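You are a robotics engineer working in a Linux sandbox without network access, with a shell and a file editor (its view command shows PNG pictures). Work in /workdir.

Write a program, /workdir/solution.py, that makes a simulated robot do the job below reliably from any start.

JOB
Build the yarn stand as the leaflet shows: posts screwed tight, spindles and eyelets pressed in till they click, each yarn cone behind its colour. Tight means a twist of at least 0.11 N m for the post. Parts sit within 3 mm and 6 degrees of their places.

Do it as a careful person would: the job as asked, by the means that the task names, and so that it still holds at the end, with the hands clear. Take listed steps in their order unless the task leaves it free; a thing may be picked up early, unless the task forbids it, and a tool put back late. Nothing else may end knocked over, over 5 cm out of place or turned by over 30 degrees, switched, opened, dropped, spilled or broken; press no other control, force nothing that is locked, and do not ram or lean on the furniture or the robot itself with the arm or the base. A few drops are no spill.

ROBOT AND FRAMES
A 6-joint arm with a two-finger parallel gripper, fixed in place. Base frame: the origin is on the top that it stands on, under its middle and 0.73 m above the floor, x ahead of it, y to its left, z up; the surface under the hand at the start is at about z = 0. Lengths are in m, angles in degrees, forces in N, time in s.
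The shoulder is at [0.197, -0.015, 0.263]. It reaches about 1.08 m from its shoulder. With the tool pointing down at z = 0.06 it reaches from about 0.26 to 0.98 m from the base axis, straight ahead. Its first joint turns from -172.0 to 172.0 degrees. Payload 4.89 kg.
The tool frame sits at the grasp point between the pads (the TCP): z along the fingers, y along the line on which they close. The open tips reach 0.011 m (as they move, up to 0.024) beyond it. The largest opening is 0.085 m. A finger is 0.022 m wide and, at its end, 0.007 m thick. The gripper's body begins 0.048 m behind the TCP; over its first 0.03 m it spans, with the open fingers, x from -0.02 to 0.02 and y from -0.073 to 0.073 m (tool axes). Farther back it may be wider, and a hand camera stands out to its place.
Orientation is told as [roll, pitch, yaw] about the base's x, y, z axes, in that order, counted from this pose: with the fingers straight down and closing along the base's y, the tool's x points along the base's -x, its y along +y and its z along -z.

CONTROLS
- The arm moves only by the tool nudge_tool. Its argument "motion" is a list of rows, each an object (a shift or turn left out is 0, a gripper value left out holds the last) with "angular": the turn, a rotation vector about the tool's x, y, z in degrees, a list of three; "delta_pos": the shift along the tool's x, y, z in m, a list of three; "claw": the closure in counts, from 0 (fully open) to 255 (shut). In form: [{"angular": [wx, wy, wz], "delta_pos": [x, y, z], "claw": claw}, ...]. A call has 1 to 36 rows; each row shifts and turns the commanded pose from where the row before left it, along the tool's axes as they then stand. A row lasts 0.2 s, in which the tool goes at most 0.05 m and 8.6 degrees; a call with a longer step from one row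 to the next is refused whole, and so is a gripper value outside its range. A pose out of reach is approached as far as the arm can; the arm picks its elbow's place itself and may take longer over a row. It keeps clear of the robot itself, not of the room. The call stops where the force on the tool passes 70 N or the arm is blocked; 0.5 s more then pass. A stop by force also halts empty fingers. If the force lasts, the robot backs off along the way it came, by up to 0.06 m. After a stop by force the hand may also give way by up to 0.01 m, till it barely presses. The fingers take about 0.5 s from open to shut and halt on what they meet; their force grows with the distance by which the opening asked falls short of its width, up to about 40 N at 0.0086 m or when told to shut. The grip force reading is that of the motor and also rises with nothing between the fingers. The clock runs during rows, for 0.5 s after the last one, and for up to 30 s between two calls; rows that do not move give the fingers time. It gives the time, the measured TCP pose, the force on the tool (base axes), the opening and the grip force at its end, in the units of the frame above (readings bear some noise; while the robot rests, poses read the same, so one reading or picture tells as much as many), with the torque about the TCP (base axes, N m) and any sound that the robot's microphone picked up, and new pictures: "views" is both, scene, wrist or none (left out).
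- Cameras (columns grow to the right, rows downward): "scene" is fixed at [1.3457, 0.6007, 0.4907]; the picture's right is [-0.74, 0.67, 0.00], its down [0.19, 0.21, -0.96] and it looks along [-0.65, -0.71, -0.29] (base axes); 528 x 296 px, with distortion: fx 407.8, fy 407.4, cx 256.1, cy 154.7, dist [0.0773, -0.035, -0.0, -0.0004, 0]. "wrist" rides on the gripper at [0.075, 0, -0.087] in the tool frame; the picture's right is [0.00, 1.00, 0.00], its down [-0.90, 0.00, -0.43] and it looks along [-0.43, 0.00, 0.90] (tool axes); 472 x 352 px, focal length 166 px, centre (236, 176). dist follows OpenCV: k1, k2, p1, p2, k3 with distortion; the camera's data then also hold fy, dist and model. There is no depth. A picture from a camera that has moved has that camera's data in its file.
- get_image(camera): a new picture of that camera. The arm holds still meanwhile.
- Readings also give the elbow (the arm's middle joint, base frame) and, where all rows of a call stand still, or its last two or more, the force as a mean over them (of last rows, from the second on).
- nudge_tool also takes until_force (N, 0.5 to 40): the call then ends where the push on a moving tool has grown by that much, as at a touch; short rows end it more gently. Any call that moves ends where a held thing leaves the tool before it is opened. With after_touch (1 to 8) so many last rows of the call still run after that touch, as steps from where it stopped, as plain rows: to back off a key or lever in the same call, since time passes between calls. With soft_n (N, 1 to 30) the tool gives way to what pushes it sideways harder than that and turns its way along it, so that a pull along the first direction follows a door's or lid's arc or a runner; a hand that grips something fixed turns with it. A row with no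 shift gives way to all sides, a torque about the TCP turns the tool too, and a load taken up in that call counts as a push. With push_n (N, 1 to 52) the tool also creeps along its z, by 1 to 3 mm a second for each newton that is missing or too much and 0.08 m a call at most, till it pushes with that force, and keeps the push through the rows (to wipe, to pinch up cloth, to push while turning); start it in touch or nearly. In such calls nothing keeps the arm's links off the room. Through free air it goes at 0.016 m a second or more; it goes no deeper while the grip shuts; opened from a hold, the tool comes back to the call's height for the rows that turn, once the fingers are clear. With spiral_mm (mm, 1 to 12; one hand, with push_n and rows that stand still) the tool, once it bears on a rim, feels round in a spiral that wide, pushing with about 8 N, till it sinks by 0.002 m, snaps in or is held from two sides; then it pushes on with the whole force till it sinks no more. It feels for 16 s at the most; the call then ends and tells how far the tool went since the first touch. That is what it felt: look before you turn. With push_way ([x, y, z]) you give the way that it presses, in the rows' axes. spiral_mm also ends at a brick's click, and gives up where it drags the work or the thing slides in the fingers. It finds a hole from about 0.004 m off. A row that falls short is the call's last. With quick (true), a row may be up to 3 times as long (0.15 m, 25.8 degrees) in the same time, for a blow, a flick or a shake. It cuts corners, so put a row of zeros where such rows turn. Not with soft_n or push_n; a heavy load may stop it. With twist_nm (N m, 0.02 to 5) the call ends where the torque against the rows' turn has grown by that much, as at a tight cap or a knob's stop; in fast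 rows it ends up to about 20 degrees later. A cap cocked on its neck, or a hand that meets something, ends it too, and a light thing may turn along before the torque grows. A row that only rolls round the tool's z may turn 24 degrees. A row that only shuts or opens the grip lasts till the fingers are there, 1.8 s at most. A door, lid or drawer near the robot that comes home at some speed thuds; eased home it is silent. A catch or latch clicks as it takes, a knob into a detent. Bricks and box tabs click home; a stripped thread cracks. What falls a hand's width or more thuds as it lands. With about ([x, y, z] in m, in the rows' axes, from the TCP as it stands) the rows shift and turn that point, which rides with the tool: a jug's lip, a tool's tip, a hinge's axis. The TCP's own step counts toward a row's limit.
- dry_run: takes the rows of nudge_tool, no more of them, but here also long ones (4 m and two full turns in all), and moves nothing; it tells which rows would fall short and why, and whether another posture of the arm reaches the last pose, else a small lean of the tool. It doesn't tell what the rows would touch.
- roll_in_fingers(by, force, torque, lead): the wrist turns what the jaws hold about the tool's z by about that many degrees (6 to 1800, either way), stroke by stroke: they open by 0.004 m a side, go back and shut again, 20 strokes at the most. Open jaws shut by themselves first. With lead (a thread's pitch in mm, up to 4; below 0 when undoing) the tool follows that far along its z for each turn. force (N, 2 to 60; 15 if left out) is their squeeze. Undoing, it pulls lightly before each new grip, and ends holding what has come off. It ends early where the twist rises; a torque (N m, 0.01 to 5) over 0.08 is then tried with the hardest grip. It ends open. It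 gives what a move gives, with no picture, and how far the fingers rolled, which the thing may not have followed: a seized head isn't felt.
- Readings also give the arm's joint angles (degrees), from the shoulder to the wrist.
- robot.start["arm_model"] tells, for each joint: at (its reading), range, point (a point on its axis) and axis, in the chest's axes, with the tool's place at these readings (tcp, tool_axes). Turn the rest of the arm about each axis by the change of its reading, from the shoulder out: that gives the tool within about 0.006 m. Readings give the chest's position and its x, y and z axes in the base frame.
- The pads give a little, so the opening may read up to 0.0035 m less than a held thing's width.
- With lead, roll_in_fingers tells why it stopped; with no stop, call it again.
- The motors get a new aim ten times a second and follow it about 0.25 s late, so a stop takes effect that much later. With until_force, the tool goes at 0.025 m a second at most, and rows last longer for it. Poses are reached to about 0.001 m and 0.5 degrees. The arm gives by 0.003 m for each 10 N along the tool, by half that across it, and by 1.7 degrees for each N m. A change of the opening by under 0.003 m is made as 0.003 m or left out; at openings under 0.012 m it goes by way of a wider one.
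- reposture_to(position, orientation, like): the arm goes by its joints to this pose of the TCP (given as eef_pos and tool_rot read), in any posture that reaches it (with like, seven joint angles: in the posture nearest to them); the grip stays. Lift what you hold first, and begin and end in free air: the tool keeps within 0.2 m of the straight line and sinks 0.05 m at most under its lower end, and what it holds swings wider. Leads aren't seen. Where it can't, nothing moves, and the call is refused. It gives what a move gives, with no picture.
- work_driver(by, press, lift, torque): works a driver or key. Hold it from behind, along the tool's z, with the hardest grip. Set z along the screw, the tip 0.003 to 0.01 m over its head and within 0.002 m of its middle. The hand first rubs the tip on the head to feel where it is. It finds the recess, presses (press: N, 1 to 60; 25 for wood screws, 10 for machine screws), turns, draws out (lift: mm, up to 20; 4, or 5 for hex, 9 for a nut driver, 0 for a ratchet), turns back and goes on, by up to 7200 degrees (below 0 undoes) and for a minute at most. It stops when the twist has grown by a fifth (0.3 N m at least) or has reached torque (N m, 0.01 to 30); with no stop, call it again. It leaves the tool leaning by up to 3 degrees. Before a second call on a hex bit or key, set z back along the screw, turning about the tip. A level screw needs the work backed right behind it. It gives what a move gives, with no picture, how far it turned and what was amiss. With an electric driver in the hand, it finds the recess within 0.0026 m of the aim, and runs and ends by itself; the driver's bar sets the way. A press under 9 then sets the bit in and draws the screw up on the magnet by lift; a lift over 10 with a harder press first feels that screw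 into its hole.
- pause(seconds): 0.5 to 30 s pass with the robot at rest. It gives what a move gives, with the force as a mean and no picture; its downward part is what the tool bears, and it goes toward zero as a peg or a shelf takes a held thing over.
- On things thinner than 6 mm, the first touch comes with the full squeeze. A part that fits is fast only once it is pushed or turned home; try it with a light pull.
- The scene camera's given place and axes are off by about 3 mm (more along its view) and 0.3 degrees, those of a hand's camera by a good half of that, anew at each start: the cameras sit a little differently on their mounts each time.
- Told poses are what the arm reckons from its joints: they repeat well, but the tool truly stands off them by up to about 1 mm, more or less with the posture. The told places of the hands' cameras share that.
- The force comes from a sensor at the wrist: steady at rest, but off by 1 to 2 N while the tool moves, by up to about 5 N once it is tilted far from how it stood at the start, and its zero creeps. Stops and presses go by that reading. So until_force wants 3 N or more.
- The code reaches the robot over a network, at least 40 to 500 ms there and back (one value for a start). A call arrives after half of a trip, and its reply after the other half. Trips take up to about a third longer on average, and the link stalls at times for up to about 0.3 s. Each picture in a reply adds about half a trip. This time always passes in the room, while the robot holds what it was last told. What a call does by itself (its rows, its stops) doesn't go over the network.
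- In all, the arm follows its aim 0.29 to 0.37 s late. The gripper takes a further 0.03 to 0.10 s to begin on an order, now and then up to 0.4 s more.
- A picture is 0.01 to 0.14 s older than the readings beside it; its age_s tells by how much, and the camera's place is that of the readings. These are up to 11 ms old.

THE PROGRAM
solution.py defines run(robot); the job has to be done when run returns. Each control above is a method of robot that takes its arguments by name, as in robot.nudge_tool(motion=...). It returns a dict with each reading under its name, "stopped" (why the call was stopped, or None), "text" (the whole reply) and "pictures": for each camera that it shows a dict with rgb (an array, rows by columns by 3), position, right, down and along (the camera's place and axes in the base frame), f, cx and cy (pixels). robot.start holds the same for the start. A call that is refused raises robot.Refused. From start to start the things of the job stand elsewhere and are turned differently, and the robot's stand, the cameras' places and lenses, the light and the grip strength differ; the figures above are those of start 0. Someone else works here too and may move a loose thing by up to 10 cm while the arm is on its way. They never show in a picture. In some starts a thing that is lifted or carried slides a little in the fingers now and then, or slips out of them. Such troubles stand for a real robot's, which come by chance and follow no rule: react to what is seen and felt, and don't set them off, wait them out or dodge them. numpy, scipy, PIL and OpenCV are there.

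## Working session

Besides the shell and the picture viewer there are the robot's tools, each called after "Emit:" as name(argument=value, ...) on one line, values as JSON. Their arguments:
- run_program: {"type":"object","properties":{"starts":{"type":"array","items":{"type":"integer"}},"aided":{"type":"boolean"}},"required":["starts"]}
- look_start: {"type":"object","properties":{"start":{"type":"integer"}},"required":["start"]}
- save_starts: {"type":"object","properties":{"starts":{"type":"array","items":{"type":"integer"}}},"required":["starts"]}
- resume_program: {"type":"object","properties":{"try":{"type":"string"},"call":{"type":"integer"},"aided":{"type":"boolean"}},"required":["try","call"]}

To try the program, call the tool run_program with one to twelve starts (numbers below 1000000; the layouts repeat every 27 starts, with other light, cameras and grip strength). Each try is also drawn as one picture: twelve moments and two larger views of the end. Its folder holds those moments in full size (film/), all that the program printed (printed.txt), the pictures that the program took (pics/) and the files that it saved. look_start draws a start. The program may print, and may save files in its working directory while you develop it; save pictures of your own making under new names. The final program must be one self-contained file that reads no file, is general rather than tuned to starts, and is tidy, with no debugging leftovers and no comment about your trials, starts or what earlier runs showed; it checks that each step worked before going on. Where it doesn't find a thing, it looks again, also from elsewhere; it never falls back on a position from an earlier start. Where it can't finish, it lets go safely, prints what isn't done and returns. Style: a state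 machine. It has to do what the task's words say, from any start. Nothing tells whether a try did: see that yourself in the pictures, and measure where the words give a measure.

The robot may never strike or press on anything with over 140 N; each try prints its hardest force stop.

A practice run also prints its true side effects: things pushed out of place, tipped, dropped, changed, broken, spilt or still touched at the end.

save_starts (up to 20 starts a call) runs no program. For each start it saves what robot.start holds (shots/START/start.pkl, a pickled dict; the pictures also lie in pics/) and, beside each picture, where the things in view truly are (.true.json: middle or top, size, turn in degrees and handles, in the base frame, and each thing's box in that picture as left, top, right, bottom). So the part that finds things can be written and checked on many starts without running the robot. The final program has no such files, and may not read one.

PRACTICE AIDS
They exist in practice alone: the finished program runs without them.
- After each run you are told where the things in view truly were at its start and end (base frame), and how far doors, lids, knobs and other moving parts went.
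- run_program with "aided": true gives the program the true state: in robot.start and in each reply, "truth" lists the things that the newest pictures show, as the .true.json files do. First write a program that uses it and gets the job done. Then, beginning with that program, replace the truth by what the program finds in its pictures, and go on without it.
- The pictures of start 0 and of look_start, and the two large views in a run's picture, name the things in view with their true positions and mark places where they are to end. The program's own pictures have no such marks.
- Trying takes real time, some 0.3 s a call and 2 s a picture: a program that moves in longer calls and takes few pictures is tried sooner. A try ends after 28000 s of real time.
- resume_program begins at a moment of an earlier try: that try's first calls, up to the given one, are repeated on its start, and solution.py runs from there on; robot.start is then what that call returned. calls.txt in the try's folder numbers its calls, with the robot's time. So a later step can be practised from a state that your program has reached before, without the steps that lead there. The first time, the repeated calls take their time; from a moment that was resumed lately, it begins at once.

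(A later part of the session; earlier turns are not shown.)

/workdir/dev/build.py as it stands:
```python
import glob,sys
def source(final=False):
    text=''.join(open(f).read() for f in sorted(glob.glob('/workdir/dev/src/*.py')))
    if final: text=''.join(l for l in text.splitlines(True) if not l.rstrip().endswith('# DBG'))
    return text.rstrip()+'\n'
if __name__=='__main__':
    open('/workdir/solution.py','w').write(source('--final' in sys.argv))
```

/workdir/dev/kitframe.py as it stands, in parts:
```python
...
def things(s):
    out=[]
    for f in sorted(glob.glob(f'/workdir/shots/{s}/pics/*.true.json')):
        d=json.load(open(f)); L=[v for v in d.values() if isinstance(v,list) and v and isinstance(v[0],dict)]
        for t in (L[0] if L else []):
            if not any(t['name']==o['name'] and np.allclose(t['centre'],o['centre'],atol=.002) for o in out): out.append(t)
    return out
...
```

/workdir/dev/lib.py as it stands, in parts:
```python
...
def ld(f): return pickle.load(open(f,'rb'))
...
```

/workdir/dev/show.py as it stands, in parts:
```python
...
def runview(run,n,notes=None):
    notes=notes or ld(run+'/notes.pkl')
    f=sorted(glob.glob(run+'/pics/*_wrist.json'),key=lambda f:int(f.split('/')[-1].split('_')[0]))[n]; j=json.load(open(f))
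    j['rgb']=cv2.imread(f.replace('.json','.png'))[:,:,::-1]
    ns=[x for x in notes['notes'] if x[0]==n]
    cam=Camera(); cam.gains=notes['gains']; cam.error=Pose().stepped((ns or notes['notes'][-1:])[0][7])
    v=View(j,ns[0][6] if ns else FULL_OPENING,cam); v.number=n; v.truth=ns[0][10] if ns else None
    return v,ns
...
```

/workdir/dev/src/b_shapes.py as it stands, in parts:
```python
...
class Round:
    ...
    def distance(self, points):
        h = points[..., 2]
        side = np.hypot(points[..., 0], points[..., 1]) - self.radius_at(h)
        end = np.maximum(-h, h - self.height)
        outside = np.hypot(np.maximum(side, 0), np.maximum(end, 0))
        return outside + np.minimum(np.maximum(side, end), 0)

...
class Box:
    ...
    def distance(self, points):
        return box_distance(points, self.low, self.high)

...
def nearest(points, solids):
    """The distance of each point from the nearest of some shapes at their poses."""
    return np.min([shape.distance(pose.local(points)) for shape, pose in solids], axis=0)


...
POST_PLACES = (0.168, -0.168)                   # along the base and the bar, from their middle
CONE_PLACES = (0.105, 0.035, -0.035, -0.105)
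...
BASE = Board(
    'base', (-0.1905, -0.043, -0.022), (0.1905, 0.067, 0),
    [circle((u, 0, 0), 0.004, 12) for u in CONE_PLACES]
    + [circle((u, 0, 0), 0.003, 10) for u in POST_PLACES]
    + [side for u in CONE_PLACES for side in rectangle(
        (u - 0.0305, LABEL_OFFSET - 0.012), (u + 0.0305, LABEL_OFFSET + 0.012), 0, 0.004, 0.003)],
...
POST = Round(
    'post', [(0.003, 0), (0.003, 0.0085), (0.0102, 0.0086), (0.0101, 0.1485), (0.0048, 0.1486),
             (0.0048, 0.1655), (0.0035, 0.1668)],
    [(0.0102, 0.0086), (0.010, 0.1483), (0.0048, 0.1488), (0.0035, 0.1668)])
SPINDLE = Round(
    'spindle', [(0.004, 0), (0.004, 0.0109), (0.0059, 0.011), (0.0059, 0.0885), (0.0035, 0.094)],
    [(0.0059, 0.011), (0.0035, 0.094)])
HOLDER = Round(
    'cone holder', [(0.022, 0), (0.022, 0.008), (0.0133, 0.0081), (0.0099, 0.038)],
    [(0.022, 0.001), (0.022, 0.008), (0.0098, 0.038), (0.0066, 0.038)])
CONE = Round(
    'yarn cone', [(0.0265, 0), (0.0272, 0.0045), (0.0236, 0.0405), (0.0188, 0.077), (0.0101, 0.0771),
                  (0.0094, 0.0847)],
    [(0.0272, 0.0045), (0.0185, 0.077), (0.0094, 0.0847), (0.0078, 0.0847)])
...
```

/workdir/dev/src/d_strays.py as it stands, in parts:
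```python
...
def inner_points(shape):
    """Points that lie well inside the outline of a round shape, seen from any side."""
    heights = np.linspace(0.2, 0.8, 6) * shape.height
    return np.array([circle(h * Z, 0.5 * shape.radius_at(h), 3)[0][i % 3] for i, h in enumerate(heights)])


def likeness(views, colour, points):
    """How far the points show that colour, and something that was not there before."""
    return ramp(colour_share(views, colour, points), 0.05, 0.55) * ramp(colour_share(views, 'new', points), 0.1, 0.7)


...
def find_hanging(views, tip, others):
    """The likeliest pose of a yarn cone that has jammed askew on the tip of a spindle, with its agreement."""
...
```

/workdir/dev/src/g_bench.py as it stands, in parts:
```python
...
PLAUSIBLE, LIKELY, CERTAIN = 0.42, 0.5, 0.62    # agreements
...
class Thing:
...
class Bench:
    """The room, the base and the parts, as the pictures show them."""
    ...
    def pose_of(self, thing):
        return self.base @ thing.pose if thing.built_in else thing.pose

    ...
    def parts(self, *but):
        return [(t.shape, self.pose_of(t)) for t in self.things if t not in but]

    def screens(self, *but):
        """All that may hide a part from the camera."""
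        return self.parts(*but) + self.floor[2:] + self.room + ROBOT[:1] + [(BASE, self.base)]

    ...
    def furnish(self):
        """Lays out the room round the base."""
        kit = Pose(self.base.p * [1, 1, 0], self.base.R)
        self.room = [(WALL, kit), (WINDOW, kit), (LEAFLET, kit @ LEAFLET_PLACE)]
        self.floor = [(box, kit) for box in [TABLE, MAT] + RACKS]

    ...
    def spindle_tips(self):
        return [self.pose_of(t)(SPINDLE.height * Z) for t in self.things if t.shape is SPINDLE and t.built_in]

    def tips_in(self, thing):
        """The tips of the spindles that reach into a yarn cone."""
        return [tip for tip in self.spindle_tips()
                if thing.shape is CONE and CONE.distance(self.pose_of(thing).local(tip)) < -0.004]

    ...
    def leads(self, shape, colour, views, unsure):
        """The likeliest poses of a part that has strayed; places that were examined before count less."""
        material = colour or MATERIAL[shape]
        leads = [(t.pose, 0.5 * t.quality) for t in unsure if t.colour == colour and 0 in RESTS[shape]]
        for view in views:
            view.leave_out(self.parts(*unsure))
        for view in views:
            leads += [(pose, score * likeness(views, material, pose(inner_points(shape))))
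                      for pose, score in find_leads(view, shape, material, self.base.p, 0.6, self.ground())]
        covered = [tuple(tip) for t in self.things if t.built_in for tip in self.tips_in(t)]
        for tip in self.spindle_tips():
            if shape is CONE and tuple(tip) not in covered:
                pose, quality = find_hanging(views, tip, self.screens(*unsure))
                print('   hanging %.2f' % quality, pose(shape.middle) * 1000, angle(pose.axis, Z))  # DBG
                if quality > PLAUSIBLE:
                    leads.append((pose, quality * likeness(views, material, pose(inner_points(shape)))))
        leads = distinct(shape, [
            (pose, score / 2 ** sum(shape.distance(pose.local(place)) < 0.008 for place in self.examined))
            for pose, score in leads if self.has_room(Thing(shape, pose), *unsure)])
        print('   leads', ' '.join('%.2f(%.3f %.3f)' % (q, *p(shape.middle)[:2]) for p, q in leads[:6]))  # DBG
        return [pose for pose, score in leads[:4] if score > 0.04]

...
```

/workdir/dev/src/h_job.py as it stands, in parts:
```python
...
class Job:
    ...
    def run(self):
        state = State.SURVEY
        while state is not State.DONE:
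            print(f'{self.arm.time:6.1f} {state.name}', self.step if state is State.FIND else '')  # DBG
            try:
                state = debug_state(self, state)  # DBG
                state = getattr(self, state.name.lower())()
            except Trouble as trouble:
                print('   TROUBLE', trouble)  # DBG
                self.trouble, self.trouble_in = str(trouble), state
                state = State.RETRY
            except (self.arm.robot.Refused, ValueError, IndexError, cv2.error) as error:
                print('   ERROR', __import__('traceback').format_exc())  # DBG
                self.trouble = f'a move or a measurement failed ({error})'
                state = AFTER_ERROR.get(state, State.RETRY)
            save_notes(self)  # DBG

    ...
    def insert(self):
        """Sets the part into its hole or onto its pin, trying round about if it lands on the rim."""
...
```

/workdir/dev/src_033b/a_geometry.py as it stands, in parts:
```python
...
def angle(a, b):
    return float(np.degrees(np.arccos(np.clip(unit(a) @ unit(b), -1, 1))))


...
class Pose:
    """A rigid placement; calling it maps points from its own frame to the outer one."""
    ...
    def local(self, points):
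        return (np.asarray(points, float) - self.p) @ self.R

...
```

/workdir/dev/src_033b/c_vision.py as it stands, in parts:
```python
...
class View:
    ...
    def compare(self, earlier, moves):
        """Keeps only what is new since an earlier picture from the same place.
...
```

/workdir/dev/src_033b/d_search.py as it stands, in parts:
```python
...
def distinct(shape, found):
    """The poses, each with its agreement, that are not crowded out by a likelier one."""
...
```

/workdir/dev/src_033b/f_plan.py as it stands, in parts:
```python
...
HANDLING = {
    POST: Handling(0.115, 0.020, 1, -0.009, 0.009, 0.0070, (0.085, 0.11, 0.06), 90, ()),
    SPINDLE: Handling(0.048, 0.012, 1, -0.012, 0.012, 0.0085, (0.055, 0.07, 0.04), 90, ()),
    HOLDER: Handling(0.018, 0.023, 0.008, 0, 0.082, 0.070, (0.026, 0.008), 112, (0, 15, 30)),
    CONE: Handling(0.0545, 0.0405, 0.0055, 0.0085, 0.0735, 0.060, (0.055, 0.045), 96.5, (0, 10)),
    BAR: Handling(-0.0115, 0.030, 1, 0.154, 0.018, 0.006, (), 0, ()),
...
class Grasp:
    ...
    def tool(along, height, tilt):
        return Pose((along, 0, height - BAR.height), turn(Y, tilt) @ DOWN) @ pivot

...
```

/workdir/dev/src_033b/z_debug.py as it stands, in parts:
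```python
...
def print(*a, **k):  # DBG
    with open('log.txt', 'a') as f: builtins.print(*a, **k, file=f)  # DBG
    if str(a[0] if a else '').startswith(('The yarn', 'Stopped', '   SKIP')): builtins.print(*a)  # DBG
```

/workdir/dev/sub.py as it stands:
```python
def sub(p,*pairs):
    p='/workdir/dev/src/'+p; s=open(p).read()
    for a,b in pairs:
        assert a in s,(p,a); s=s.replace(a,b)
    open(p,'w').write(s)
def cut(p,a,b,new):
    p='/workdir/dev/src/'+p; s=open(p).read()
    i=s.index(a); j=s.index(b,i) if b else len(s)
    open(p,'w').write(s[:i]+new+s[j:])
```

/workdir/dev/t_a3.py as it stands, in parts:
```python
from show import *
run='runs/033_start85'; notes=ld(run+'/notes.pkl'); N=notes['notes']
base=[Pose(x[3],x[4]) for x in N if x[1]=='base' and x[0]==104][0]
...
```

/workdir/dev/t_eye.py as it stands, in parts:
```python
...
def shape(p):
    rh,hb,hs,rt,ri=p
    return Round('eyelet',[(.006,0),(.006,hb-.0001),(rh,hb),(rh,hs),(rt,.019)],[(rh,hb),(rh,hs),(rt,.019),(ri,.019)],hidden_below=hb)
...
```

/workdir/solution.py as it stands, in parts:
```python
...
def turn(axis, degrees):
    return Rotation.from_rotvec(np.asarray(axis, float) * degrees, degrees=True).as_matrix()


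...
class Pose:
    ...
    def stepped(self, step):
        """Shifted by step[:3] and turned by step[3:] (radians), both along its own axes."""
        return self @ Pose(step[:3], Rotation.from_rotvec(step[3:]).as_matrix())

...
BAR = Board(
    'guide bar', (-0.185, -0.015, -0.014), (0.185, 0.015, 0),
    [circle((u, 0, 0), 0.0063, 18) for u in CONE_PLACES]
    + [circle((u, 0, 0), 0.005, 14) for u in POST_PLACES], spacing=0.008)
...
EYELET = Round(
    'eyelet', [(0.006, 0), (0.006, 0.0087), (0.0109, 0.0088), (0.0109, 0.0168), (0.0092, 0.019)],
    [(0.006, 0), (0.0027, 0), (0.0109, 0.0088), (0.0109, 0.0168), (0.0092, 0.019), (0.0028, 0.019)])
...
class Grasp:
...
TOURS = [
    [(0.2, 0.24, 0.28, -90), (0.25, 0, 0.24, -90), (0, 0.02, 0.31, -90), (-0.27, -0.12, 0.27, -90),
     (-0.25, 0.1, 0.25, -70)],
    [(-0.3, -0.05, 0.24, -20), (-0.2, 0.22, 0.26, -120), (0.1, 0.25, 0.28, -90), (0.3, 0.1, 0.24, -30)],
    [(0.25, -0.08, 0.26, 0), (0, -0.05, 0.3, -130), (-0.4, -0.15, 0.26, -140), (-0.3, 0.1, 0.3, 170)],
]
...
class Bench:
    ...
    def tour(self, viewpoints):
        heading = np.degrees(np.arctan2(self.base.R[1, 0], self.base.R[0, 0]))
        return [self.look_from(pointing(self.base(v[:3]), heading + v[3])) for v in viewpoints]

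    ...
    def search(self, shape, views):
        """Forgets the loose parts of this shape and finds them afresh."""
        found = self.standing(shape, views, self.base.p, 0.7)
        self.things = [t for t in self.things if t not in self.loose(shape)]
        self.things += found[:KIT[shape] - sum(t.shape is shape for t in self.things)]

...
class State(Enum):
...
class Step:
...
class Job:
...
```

```bash
cd /workdir; python - <<'E'
import sys; sys.path.insert(0,'dev')
from sub import sub,cut
cut('g_bench.py','        covered = [tuple(tip)','        leads = distinct(shape, [','''        cones = [part for part in self.parts() if part[0] is CONE] + [(BASE, self.base)]
        for tip in self.spindle_tips():
            if shape is CONE and nearest(tip, cones) > 0:
                pose, quality = find_hanging(views, tip, self.screens(*unsure))
                print('   hanging %.2f' % quality, pose(shape.middle) * 1000, angle(pose.axis, Z), likeness(views, material, pose(inner_points(shape))))  # DBG
                if quality > PLAUSIBLE:
                    leads.append((pose, quality * likeness(views, material, pose(inner_points(shape)))))
''')
sub('g_bench.py',('''        """The tips of the spindles that reach into a yarn cone."""
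        return [tip for tip in self.spindle_tips()
                if thing.shape is CONE and CONE.distance(self.pose_of(thing).local(tip)) < -0.004]''',
'''        """The tips of the spindles that reach into a loose yarn cone."""
        return [tip for tip in self.spindle_tips()
                if thing.shape is CONE and CONE.distance(thing.pose.local(tip)) < -0.004]'''))
E
cat > dev/t_a4.py <<'E'
from show import *
import lib; lib.VERBOSE=True
run='runs/033_start85'; notes=ld(run+'/notes.pkl'); N=notes['notes']
x=[x for x in N if x[1]=='base' and x[0]==104][0]; base=Pose(x[3],x[4])
print(repr(x[3]),np.degrees(np.arctan2(x[4][1,0],x[4][0,0])),repr(x[7]),notes['gains'])
b=Bench(None); b.base=b.first_base=base; b.furnish()
B=[(POST,u) for u in POST_PLACES]+[(s,u) for s in (SPINDLE,HOLDER) for u in CONE_PLACES]+[(CONE,u) for u in CONE_PLACES[1:]]
b.things=[Thing(s,Pose((u,0,HANDLING[s].seat)),built_in=True) for s,u in B]
views=[runview(run,n,notes)[0] for n in range(109,115)]; old=[runview(run,n,notes)[0] for n in range(0,6)]
for v in old: v.camera=views[0].camera
for v,o in zip(views,old): print(np.linalg.norm(v.tool.p-o.tool.p)); v.compare(o,[Pose()])
t=time.time(); L=b.leads(CONE,'white',views,[]); print(time.time()-t)
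E
python dev/t_a4.py; grep -n "survey\|found" runs/033_start85/log.txt | head -8 | cut -c1-200
```

```text
array([ 0.5363, -0.4376,  0.0298]) -45.486812191370696 array([ 0.    ,  0.0002, -0.0033, -0.0016, -0.0011,  0.003 ]) [1.0197 0.9922 0.989 ]
0.48015551166913445
0.42562061148326813
0.24455165141947355
0.2507232233021757
0.30642182845388477
0.2211933578055859
   hanging 0.74 [ 631.5803 -518.4765  122.9013] 40.3017215148608 1.0
   leads 0.74(0.632 -0.518) 0.71(0.782 -0.510) 0.55(0.845 -0.564) 0.53(0.824 -0.492) 0.49(0.623 -0.552) 0.46(0.470 -0.807)
34.4155011177063
9:   found post 0.67(0.516 -0.569) 0.61(0.566 -0.619) 0.33(0.571 -0.639) 0.33(0.547 -0.625)
10:   found spindle 0.76(0.439 -0.188) 0.70(0.397 -0.145) 0.69(0.347 -0.195) 0.64(0.390 -0.237) 0.46(0.450 -0.190) 0.46(0.571 -0.622)X
11:   found cone holder 0.77(0.344 -0.394) 0.75(0.487 -0.138) 0.69(0.302 -0.161) 0.59(0.145 -0.447)
12:   found yarn cone 0.73(0.661 -0.652) 0.71(0.732 -0.581) 0.68(0.792 -0.641) 0.59(0.721 -0.711) 0.33(0.492 -0.629) 0.24(0.481 -0.585)
13:   found guide bar 0.90(0.631 -0.341) 0.66(0.583 -0.290) 0.66(0.679 -0.392)
14:   found eyelet 0.64(0.779 -0.512) 0.64(0.807 -0.540) 0.60(0.836 -0.569) 0.58(0.864 -0.596) 0.43(0.797 -0.522) 0.43(0.853 -0.579)
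18:survey [ 0.54 -0.44  0.03] 0.84 ['white', 'red', 'black', 'yellow'] [ 0.01  0.17 -3.35 -1.65 -1.05  3.01]
274:   found cone holder 0.78(0.491 -0.137) 0.74(0.303 -0.161) 0.55(0.145 -0.448) 0.15(0.617 -0.510)X
```

```bash
cd /workdir; python dev/build.py; cat >> solution.py <<'E'
def _survey(job):
    b=job.bench; job.arm.camera.gains=np.float32([1.0197,0.9922,0.989]); job.arm.camera.error=Pose().stepped(np.array([0.00001,0.00017,-0.00335,-0.00165,-0.00105,0.00301]))
    b.base=b.first_base=Pose((0.5363,-0.4376,0.0298),turn(Z,-45.4868)); b.furnish(); b.labels=['white','red','black','yellow']
    B=[(POST,u) for u in POST_PLACES]+[(s,u) for s in (SPINDLE,HOLDER,CONE) for u in CONE_PLACES]
    b.things=[Thing(s,Pose((u,0,HANDLING[s].seat)),built_in=True) for s,u in B]
    cones=b.things[-4:]
    for t,c in zip(cones,b.labels): t.colour=c
    b.album=b.tour(TOURS[0])
    b.search(BAR,b.album); b.search(EYELET,b.album)
    for v in b.album: v.rgb=v.rgb[::-1].copy()
    job.grasp=Grasp(Pose(),Pose(),0.04,0.06)
    job.steps=[Step(CONE,u,c,thing=t) for u,c,t in zip(CONE_PLACES,b.labels,cones)]+[Step(BAR,0)]+[Step(EYELET,u) for u in CONE_PLACES]
    return State.NEXT_STEP
Job.survey=_survey
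E
```

```text
(no output)
```

Emit:
resume_program(try="033_start85", call=544)

```text
start 85: the program ran to its end; ended at 1334 s after 334 calls; force stops 0; side effects: none; picture: runs/034_start85/film.png
truly, at the start (base frame, m): cone holder middle [0.492, -0.135, 0.024], turned -81.0 degrees; yarn cone middle [0.723, -0.712, 0.051], turned 135.0 degrees; cone holder middle [0.145, -0.45, 0.019], turned -161.0 degrees; yarn cone middle [0.734, -0.581, 0.051], turned 135.0 degrees; cone holder middle [0.346, -0.395, 0.027], turned -63.0 degrees; yarn cone middle [0.663, -0.652, 0.051], turned 135.0 degrees; cone holder middle [0.303, -0.162, 0.027], turned -11.0 degrees; yarn cone middle [0.794, -0.641, 0.051], turned 135.0 degrees; guide bar middle [0.633, -0.342, 0.015], turned 133.0 degrees; post middle [0.568, -0.62, 0.095], turned 135.0 degrees; post middle [0.518, -0.571, 0.095], turned 135.0 degrees; cone spindle middle [0.441, -0.189, 0.057], turned 135.0 degrees; cone spindle middle [0.391, -0.238, 0.057], turned 135.0 degrees; cone spindle middle [0.398, -0.146, 0.057], turned 135.0 degrees; cone spindle middle [0.349, -0.196, 0.057], turned 135.0 degrees; eyelet middle [0.866, -0.598, 0.02], turned 135.0 degrees
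truly, at the end (base frame, m): cone holder middle [0.463, -0.363, 0.049], turned -54.0 degrees; yarn cone middle [0.61, -0.511, 0.081], turned 94.0 degrees; cone holder middle [0.513, -0.412, 0.049], turned -96.0 degrees; yarn cone middle [0.562, -0.46, 0.081], turned -54.0 degrees; cone holder middle [0.611, -0.512, 0.049], turned -159.0 degrees; yarn cone middle [0.512, -0.411, 0.081], turned 130.0 degrees; cone holder middle [0.562, -0.462, 0.049], turned -39.0 degrees; yarn cone middle [0.463, -0.364, 0.081], turned -91.0 degrees; guide bar middle [0.537, -0.437, 0.177], turned 135.0 degrees; post middle [0.419, -0.318, 0.105], turned 147.0 degrees; post middle [0.655, -0.557, 0.105], turned 148.0 degrees; eyelet middle [0.463, -0.362, 0.185], turned -170.0 degrees; eyelet middle [0.512, -0.412, 0.185], turned -160.0 degrees; eyelet middle [0.561, -0.462, 0.185], turned 129.0 degrees; eyelet middle [0.611, -0.512, 0.185], turned 130.0 degrees; stand base middle [0.546, -0.429, 0.019], turned 135.0 degrees
The yarn stand is built.
```

```bash
cd /workdir; grep -v -E "route|line up|press " runs/034_start85/log.txt | cut -c1-170 | head -110
```

```text
 853.5 SURVEY 
   found guide bar 0.86(0.632 -0.341) 0.63(0.584 -0.291) 0.63(0.680 -0.392)
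   found eyelet 0.71(0.780 -0.512) 0.67(0.808 -0.540) 0.67(0.836 -0.569) 0.63(0.865 -0.597) 0.43(0.853 -0.135) 0.40(0.855 -0.579)
 868.3 NEXT_STEP 
 880.7 CHECK 
   #7 base base q 0.88 [-1.13  0.76  0.    0.    0.    0.07]  
   #7 check yarn cone q 0.14 [ 0.7  -0.04  1.39  0.58  0.63 -0.  ]  
   #8 base base q 0.87 [-0.24  0.21  0.    0.    0.   -0.  ]  
   #8 check yarn cone q 0.17 [ 0.76  0.28  3.24  0.5   1.65 -0.  ]  
   #9 base base q 0.62 [-0.29  0.97  0.    0.    0.    0.04]  
   #9 check yarn cone q 0.13 [ 0.01  0.49 -0.54  0.31 -0.46 -0.  ]  
   TROUBLE the yarn cone is not at its place
 889.3 RETRY 
   #12 base base q 0.81 [ 0.55 -0.29  0.    0.    0.    0.01]  
 901.3 FIND white yarn cone at +105 mm from the middle of the base
   found yarn cone 0.29(0.464 -0.591) 0.23(0.494 -0.336) 0.22(0.535 -0.444) 0.22(0.402 -0.207) 0.22(0.611 -0.562) 0.22(0.525 -0.212)
   hanging 0.72 [ 633.43 -517.76  123.91] 41.47067247131598 1.0
   leads 0.72(0.633 -0.518) 0.18(0.497 -0.569) 0.14(0.335 -0.422) 0.12(0.392 -0.536) 0.10(0.749 -0.371)
   examined 0.76 0.32 0.34 0.27 lean 42 [ 633.42 -518.47  122.97]
   #18 examine yarn cone q 0.76 [0. 0. 0. 0. 0. 0.]  
   #19 examine yarn cone q 0.76 [0. 0. 0. 0. 0. 0.]  
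   #20 examine yarn cone q 0.76 [0. 0. 0. 0. 0. 0.]  
   grasp value 0.0080 tilt 16 op 0.069 roll 154 span 0.605
   grasp value 0.0080 tilt 16 op 0.069 roll 154 span 0.605
   #21 refit yarn cone q 0.76 [ 0.05  0.05 -0.07 -0.06 -0.    0.  ]  
 965.5 TAKE 
   #22 refit yarn cone q 0.82 [ 0.    0.01 -0.03  0.08 -0.02  0.  ]  
   grasp miss [ 0.03 -0.12  0.01]
   gripped 0.0455 of 0.0490 29.5 [0.45 1.63 2.14] [-0.21 -0.11 -0.01]
 977.5 SET_DOWN 
   set down worth 0.0154
   in hand 0.75 0.76 0.00 0
   #23 hand yarn cone q 0.75 [ 0.1  -0.28  0.11  0.06 -0.3  -0.  ]  
   examined 0.78 0.78 0.78 lean 0 [ 314.49 -232.63   51.46]
   #24 examine yarn cone q 0.78 [0. 0. 0. 0. 0. 0.]  
   #25 examine yarn cone q 0.78 [0. 0. 0. 0. 0. 0.]  
   #26 examine yarn cone q 0.78 [0. 0. 0. 0. 0. 0.]  
1015.1 FIND white yarn cone at +105 mm from the middle of the base
   grasp value 0.0240 tilt 0 op 0.060 roll -135 span 0.227
   grasp value 0.0240 tilt 0 op 0.060 roll -135 span 0.227
   #27 refit yarn cone q 0.72 [ 0.18  0.07 -0.04  0.    0.    0.  ]  
1038.9 TAKE 
   #28 refit yarn cone q 0.75 [ 0.05 -0.02 -0.14  0.    0.    0.  ]  
   grasp miss [-0.3  -0.18  0.77]
   gripped 0.0421 of 0.0405 30.2 [0.14 0.79 0.22] [-0.09  0.02  0.  ]
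1047.0 CARRY 
   placing value 0.0201
   ! 1049.9 thud stopped in row 6: the held thing left the tool; the commanded pose is now the measured one
   TROUBLE the yarn cone slipped out of the fingers
1049.9 RETRY 
   #31 base base q 0.82 [-0.43 -0.1   0.    0.    0.   -0.  ]  
1061.8 FIND white yarn cone at +105 mm from the middle of the base
   found yarn cone 0.69(0.314 -0.231) 0.23(0.536 -0.445)X 0.23(0.524 -0.212) 0.23(0.402 -0.207) 0.22(0.476 -0.588) 0.22(0.537 -0.387)
   grasp value 0.0239 tilt 0 op 0.060 roll 65 span 0.225
   grasp value 0.0239 tilt 0 op 0.060 roll 65 span 0.225
   #37 refit yarn cone q 0.72 [-0.04 -1.04  0.02  0.    0.    0.  ]  
1085.0 TAKE 
   #38 refit yarn cone q 0.72 [-0.2  -0.28 -0.03  0.    0.    0.  ]  
   grasp miss [ 0.12 -0.4   0.99]
   gripped 0.0407 of 0.0405 21.9 [-0.85  1.38  3.52] [-0.04 -0.05  0.01]
1094.0 CARRY 
   placing value 0.0198
   in hand 0.70 0.71 0.70 0
   #39 hand yarn cone q 0.70 [ 0.07 -0.03 -0.39 -0.03 -0.24 -0.  ]  
   #39 base base q 0.84 [-0.59  0.18  0.    0.    0.   -0.01]  
1100.2 INSERT 
   in hand 0.69 0.71 0.69 0
   #40 hand yarn cone q 0.69 [ 0.08 -0.03 -0.37 -0.02 -0.28  0.  ]  
   #40 base base q 0.82 [-0.05 -0.01  0.    0.    0.   -0.03]  
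   probe [0. 0.] height 54.2 miss [ 0.03 -0.52] [-0.2  0.5 -0.3]
1109.7 LOWER 
   lowered height 0.8 [-0.4 -0.4  0.9] [-0.15 -0.12  0.02]
1114.4 CHECK 
   #41 base base q 0.83 [ 1.36  0.08  0.    0.    0.   -0.03]  
   #41 check yarn cone q 0.77 [-0.83 -0.97  1.3  -0.03 -0.68  0.  ]  
1117.2 NEXT_STEP 
1120.1 CHECK 
   #43 base base q 0.83 [-1.03 -0.18  0.    0.    0.    0.03]  
   #43 check yarn cone q 0.82 [-0.3   0.96  0.3  -0.2  -0.69 -0.  ]  
1120.1 NEXT_STEP 
1123.3 CHECK 
   #45 base base q 0.86 [ 1.41 -0.1   0.    0.    0.   -0.02]  
   #45 check yarn cone q 0.79 [-0.78 -0.7  -0.   -0.17 -0.85  0.  ]  
1123.3 NEXT_STEP 
1126.5 CHECK 
   #47 base base q 0.90 [0.   0.03 0.   0.   0.   0.01]  
   #47 check yarn cone q 0.76 [ 1.03 -1.25  1.6  -0.16 -0.59 -0.  ]  
1126.5 NEXT_STEP 
1126.5 FIND guide bar at +0 mm from the middle of the base
   grasp value 0.0219 tilt 0 op 0.050 roll 4 span 0.552
   grasp value 0.0219 tilt 0 op 0.050 roll 4 span 0.552
   #48 refit guide bar q 0.89 [ 0.03  0.4  -0.76  0.   -0.   -0.05]  
   grasp value 0.0223 tilt 0 op 0.050 roll 4 span 0.552
   #49 refit guide bar q 0.91 [-0.3  -0.13  0.27  0.   -0.   -0.01]  
1133.9 TAKE 
   #50 refit guide bar q 0.87 [-0.34  0.18  0.04 -0.    0.    0.02]  
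   grasp miss [ 0.29 -0.46 -0.48]
   gripped 0.0299 of 0.0300 38.9 [-0.49  1.06  0.55] [-0.07 -0.01  0.  ]
   shades [0.35 0.25] [0.35 0.25]
1142.0 CARRY 
   placing value 0.0238
   in hand 0.55 0.83 0.84 0.05
   #51 hand guide bar q 0.83 [ 0.71 -0.17 -2.98 -0.   -0.09 -0.1 ]  
   #51 base base q 0.65 [-0.69  0.09  0.    0.    0.    0.04]  
1145.6 INSERT 
   in hand 0.78 0.81 0.00 0
   #52 hand guide bar q 0.78 [-0.25 -0.06  0.34 -0.    0.33 -0.09]  
   #52 base base q 0.75 [ 0.33 -0.42  0.    0.    0.   -0.18]  
   probe [0. 0.] height 0.1 miss [-0.09  0.08] [-0.4  0.6  0. ]
1155.0 LOWER 
```

```bash
cd /workdir; python - <<'E'
import sys; sys.path.insert(0,'dev')
from sub import sub,cut
sub('h_job.py',('''                print('   TROUBLE', trouble)  # DBG
''','''                print('   TROUBLE', trouble)  # DBG
                print(f'Beginning again on the {self.step}: {trouble}.')
'''))
E
python dev/lint.py | grep -E "UNDEF|long|globals"; python dev/build.py; cp -r dev/src dev/src_035; tail -5 solution.py | cut -c1-100
```

```text
unused globals ['run']
long lines []
    return True  # DBG
import builtins  # DBG
def print(*a, **k):  # DBG
    with open('log.txt', 'a') as f: builtins.print(*a, **k, file=f)  # DBG
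    if str(a[0] if a else '').startswith(('The yarn', 'Stopped', '   SKIP')): builtins.print(*a)  # 
```

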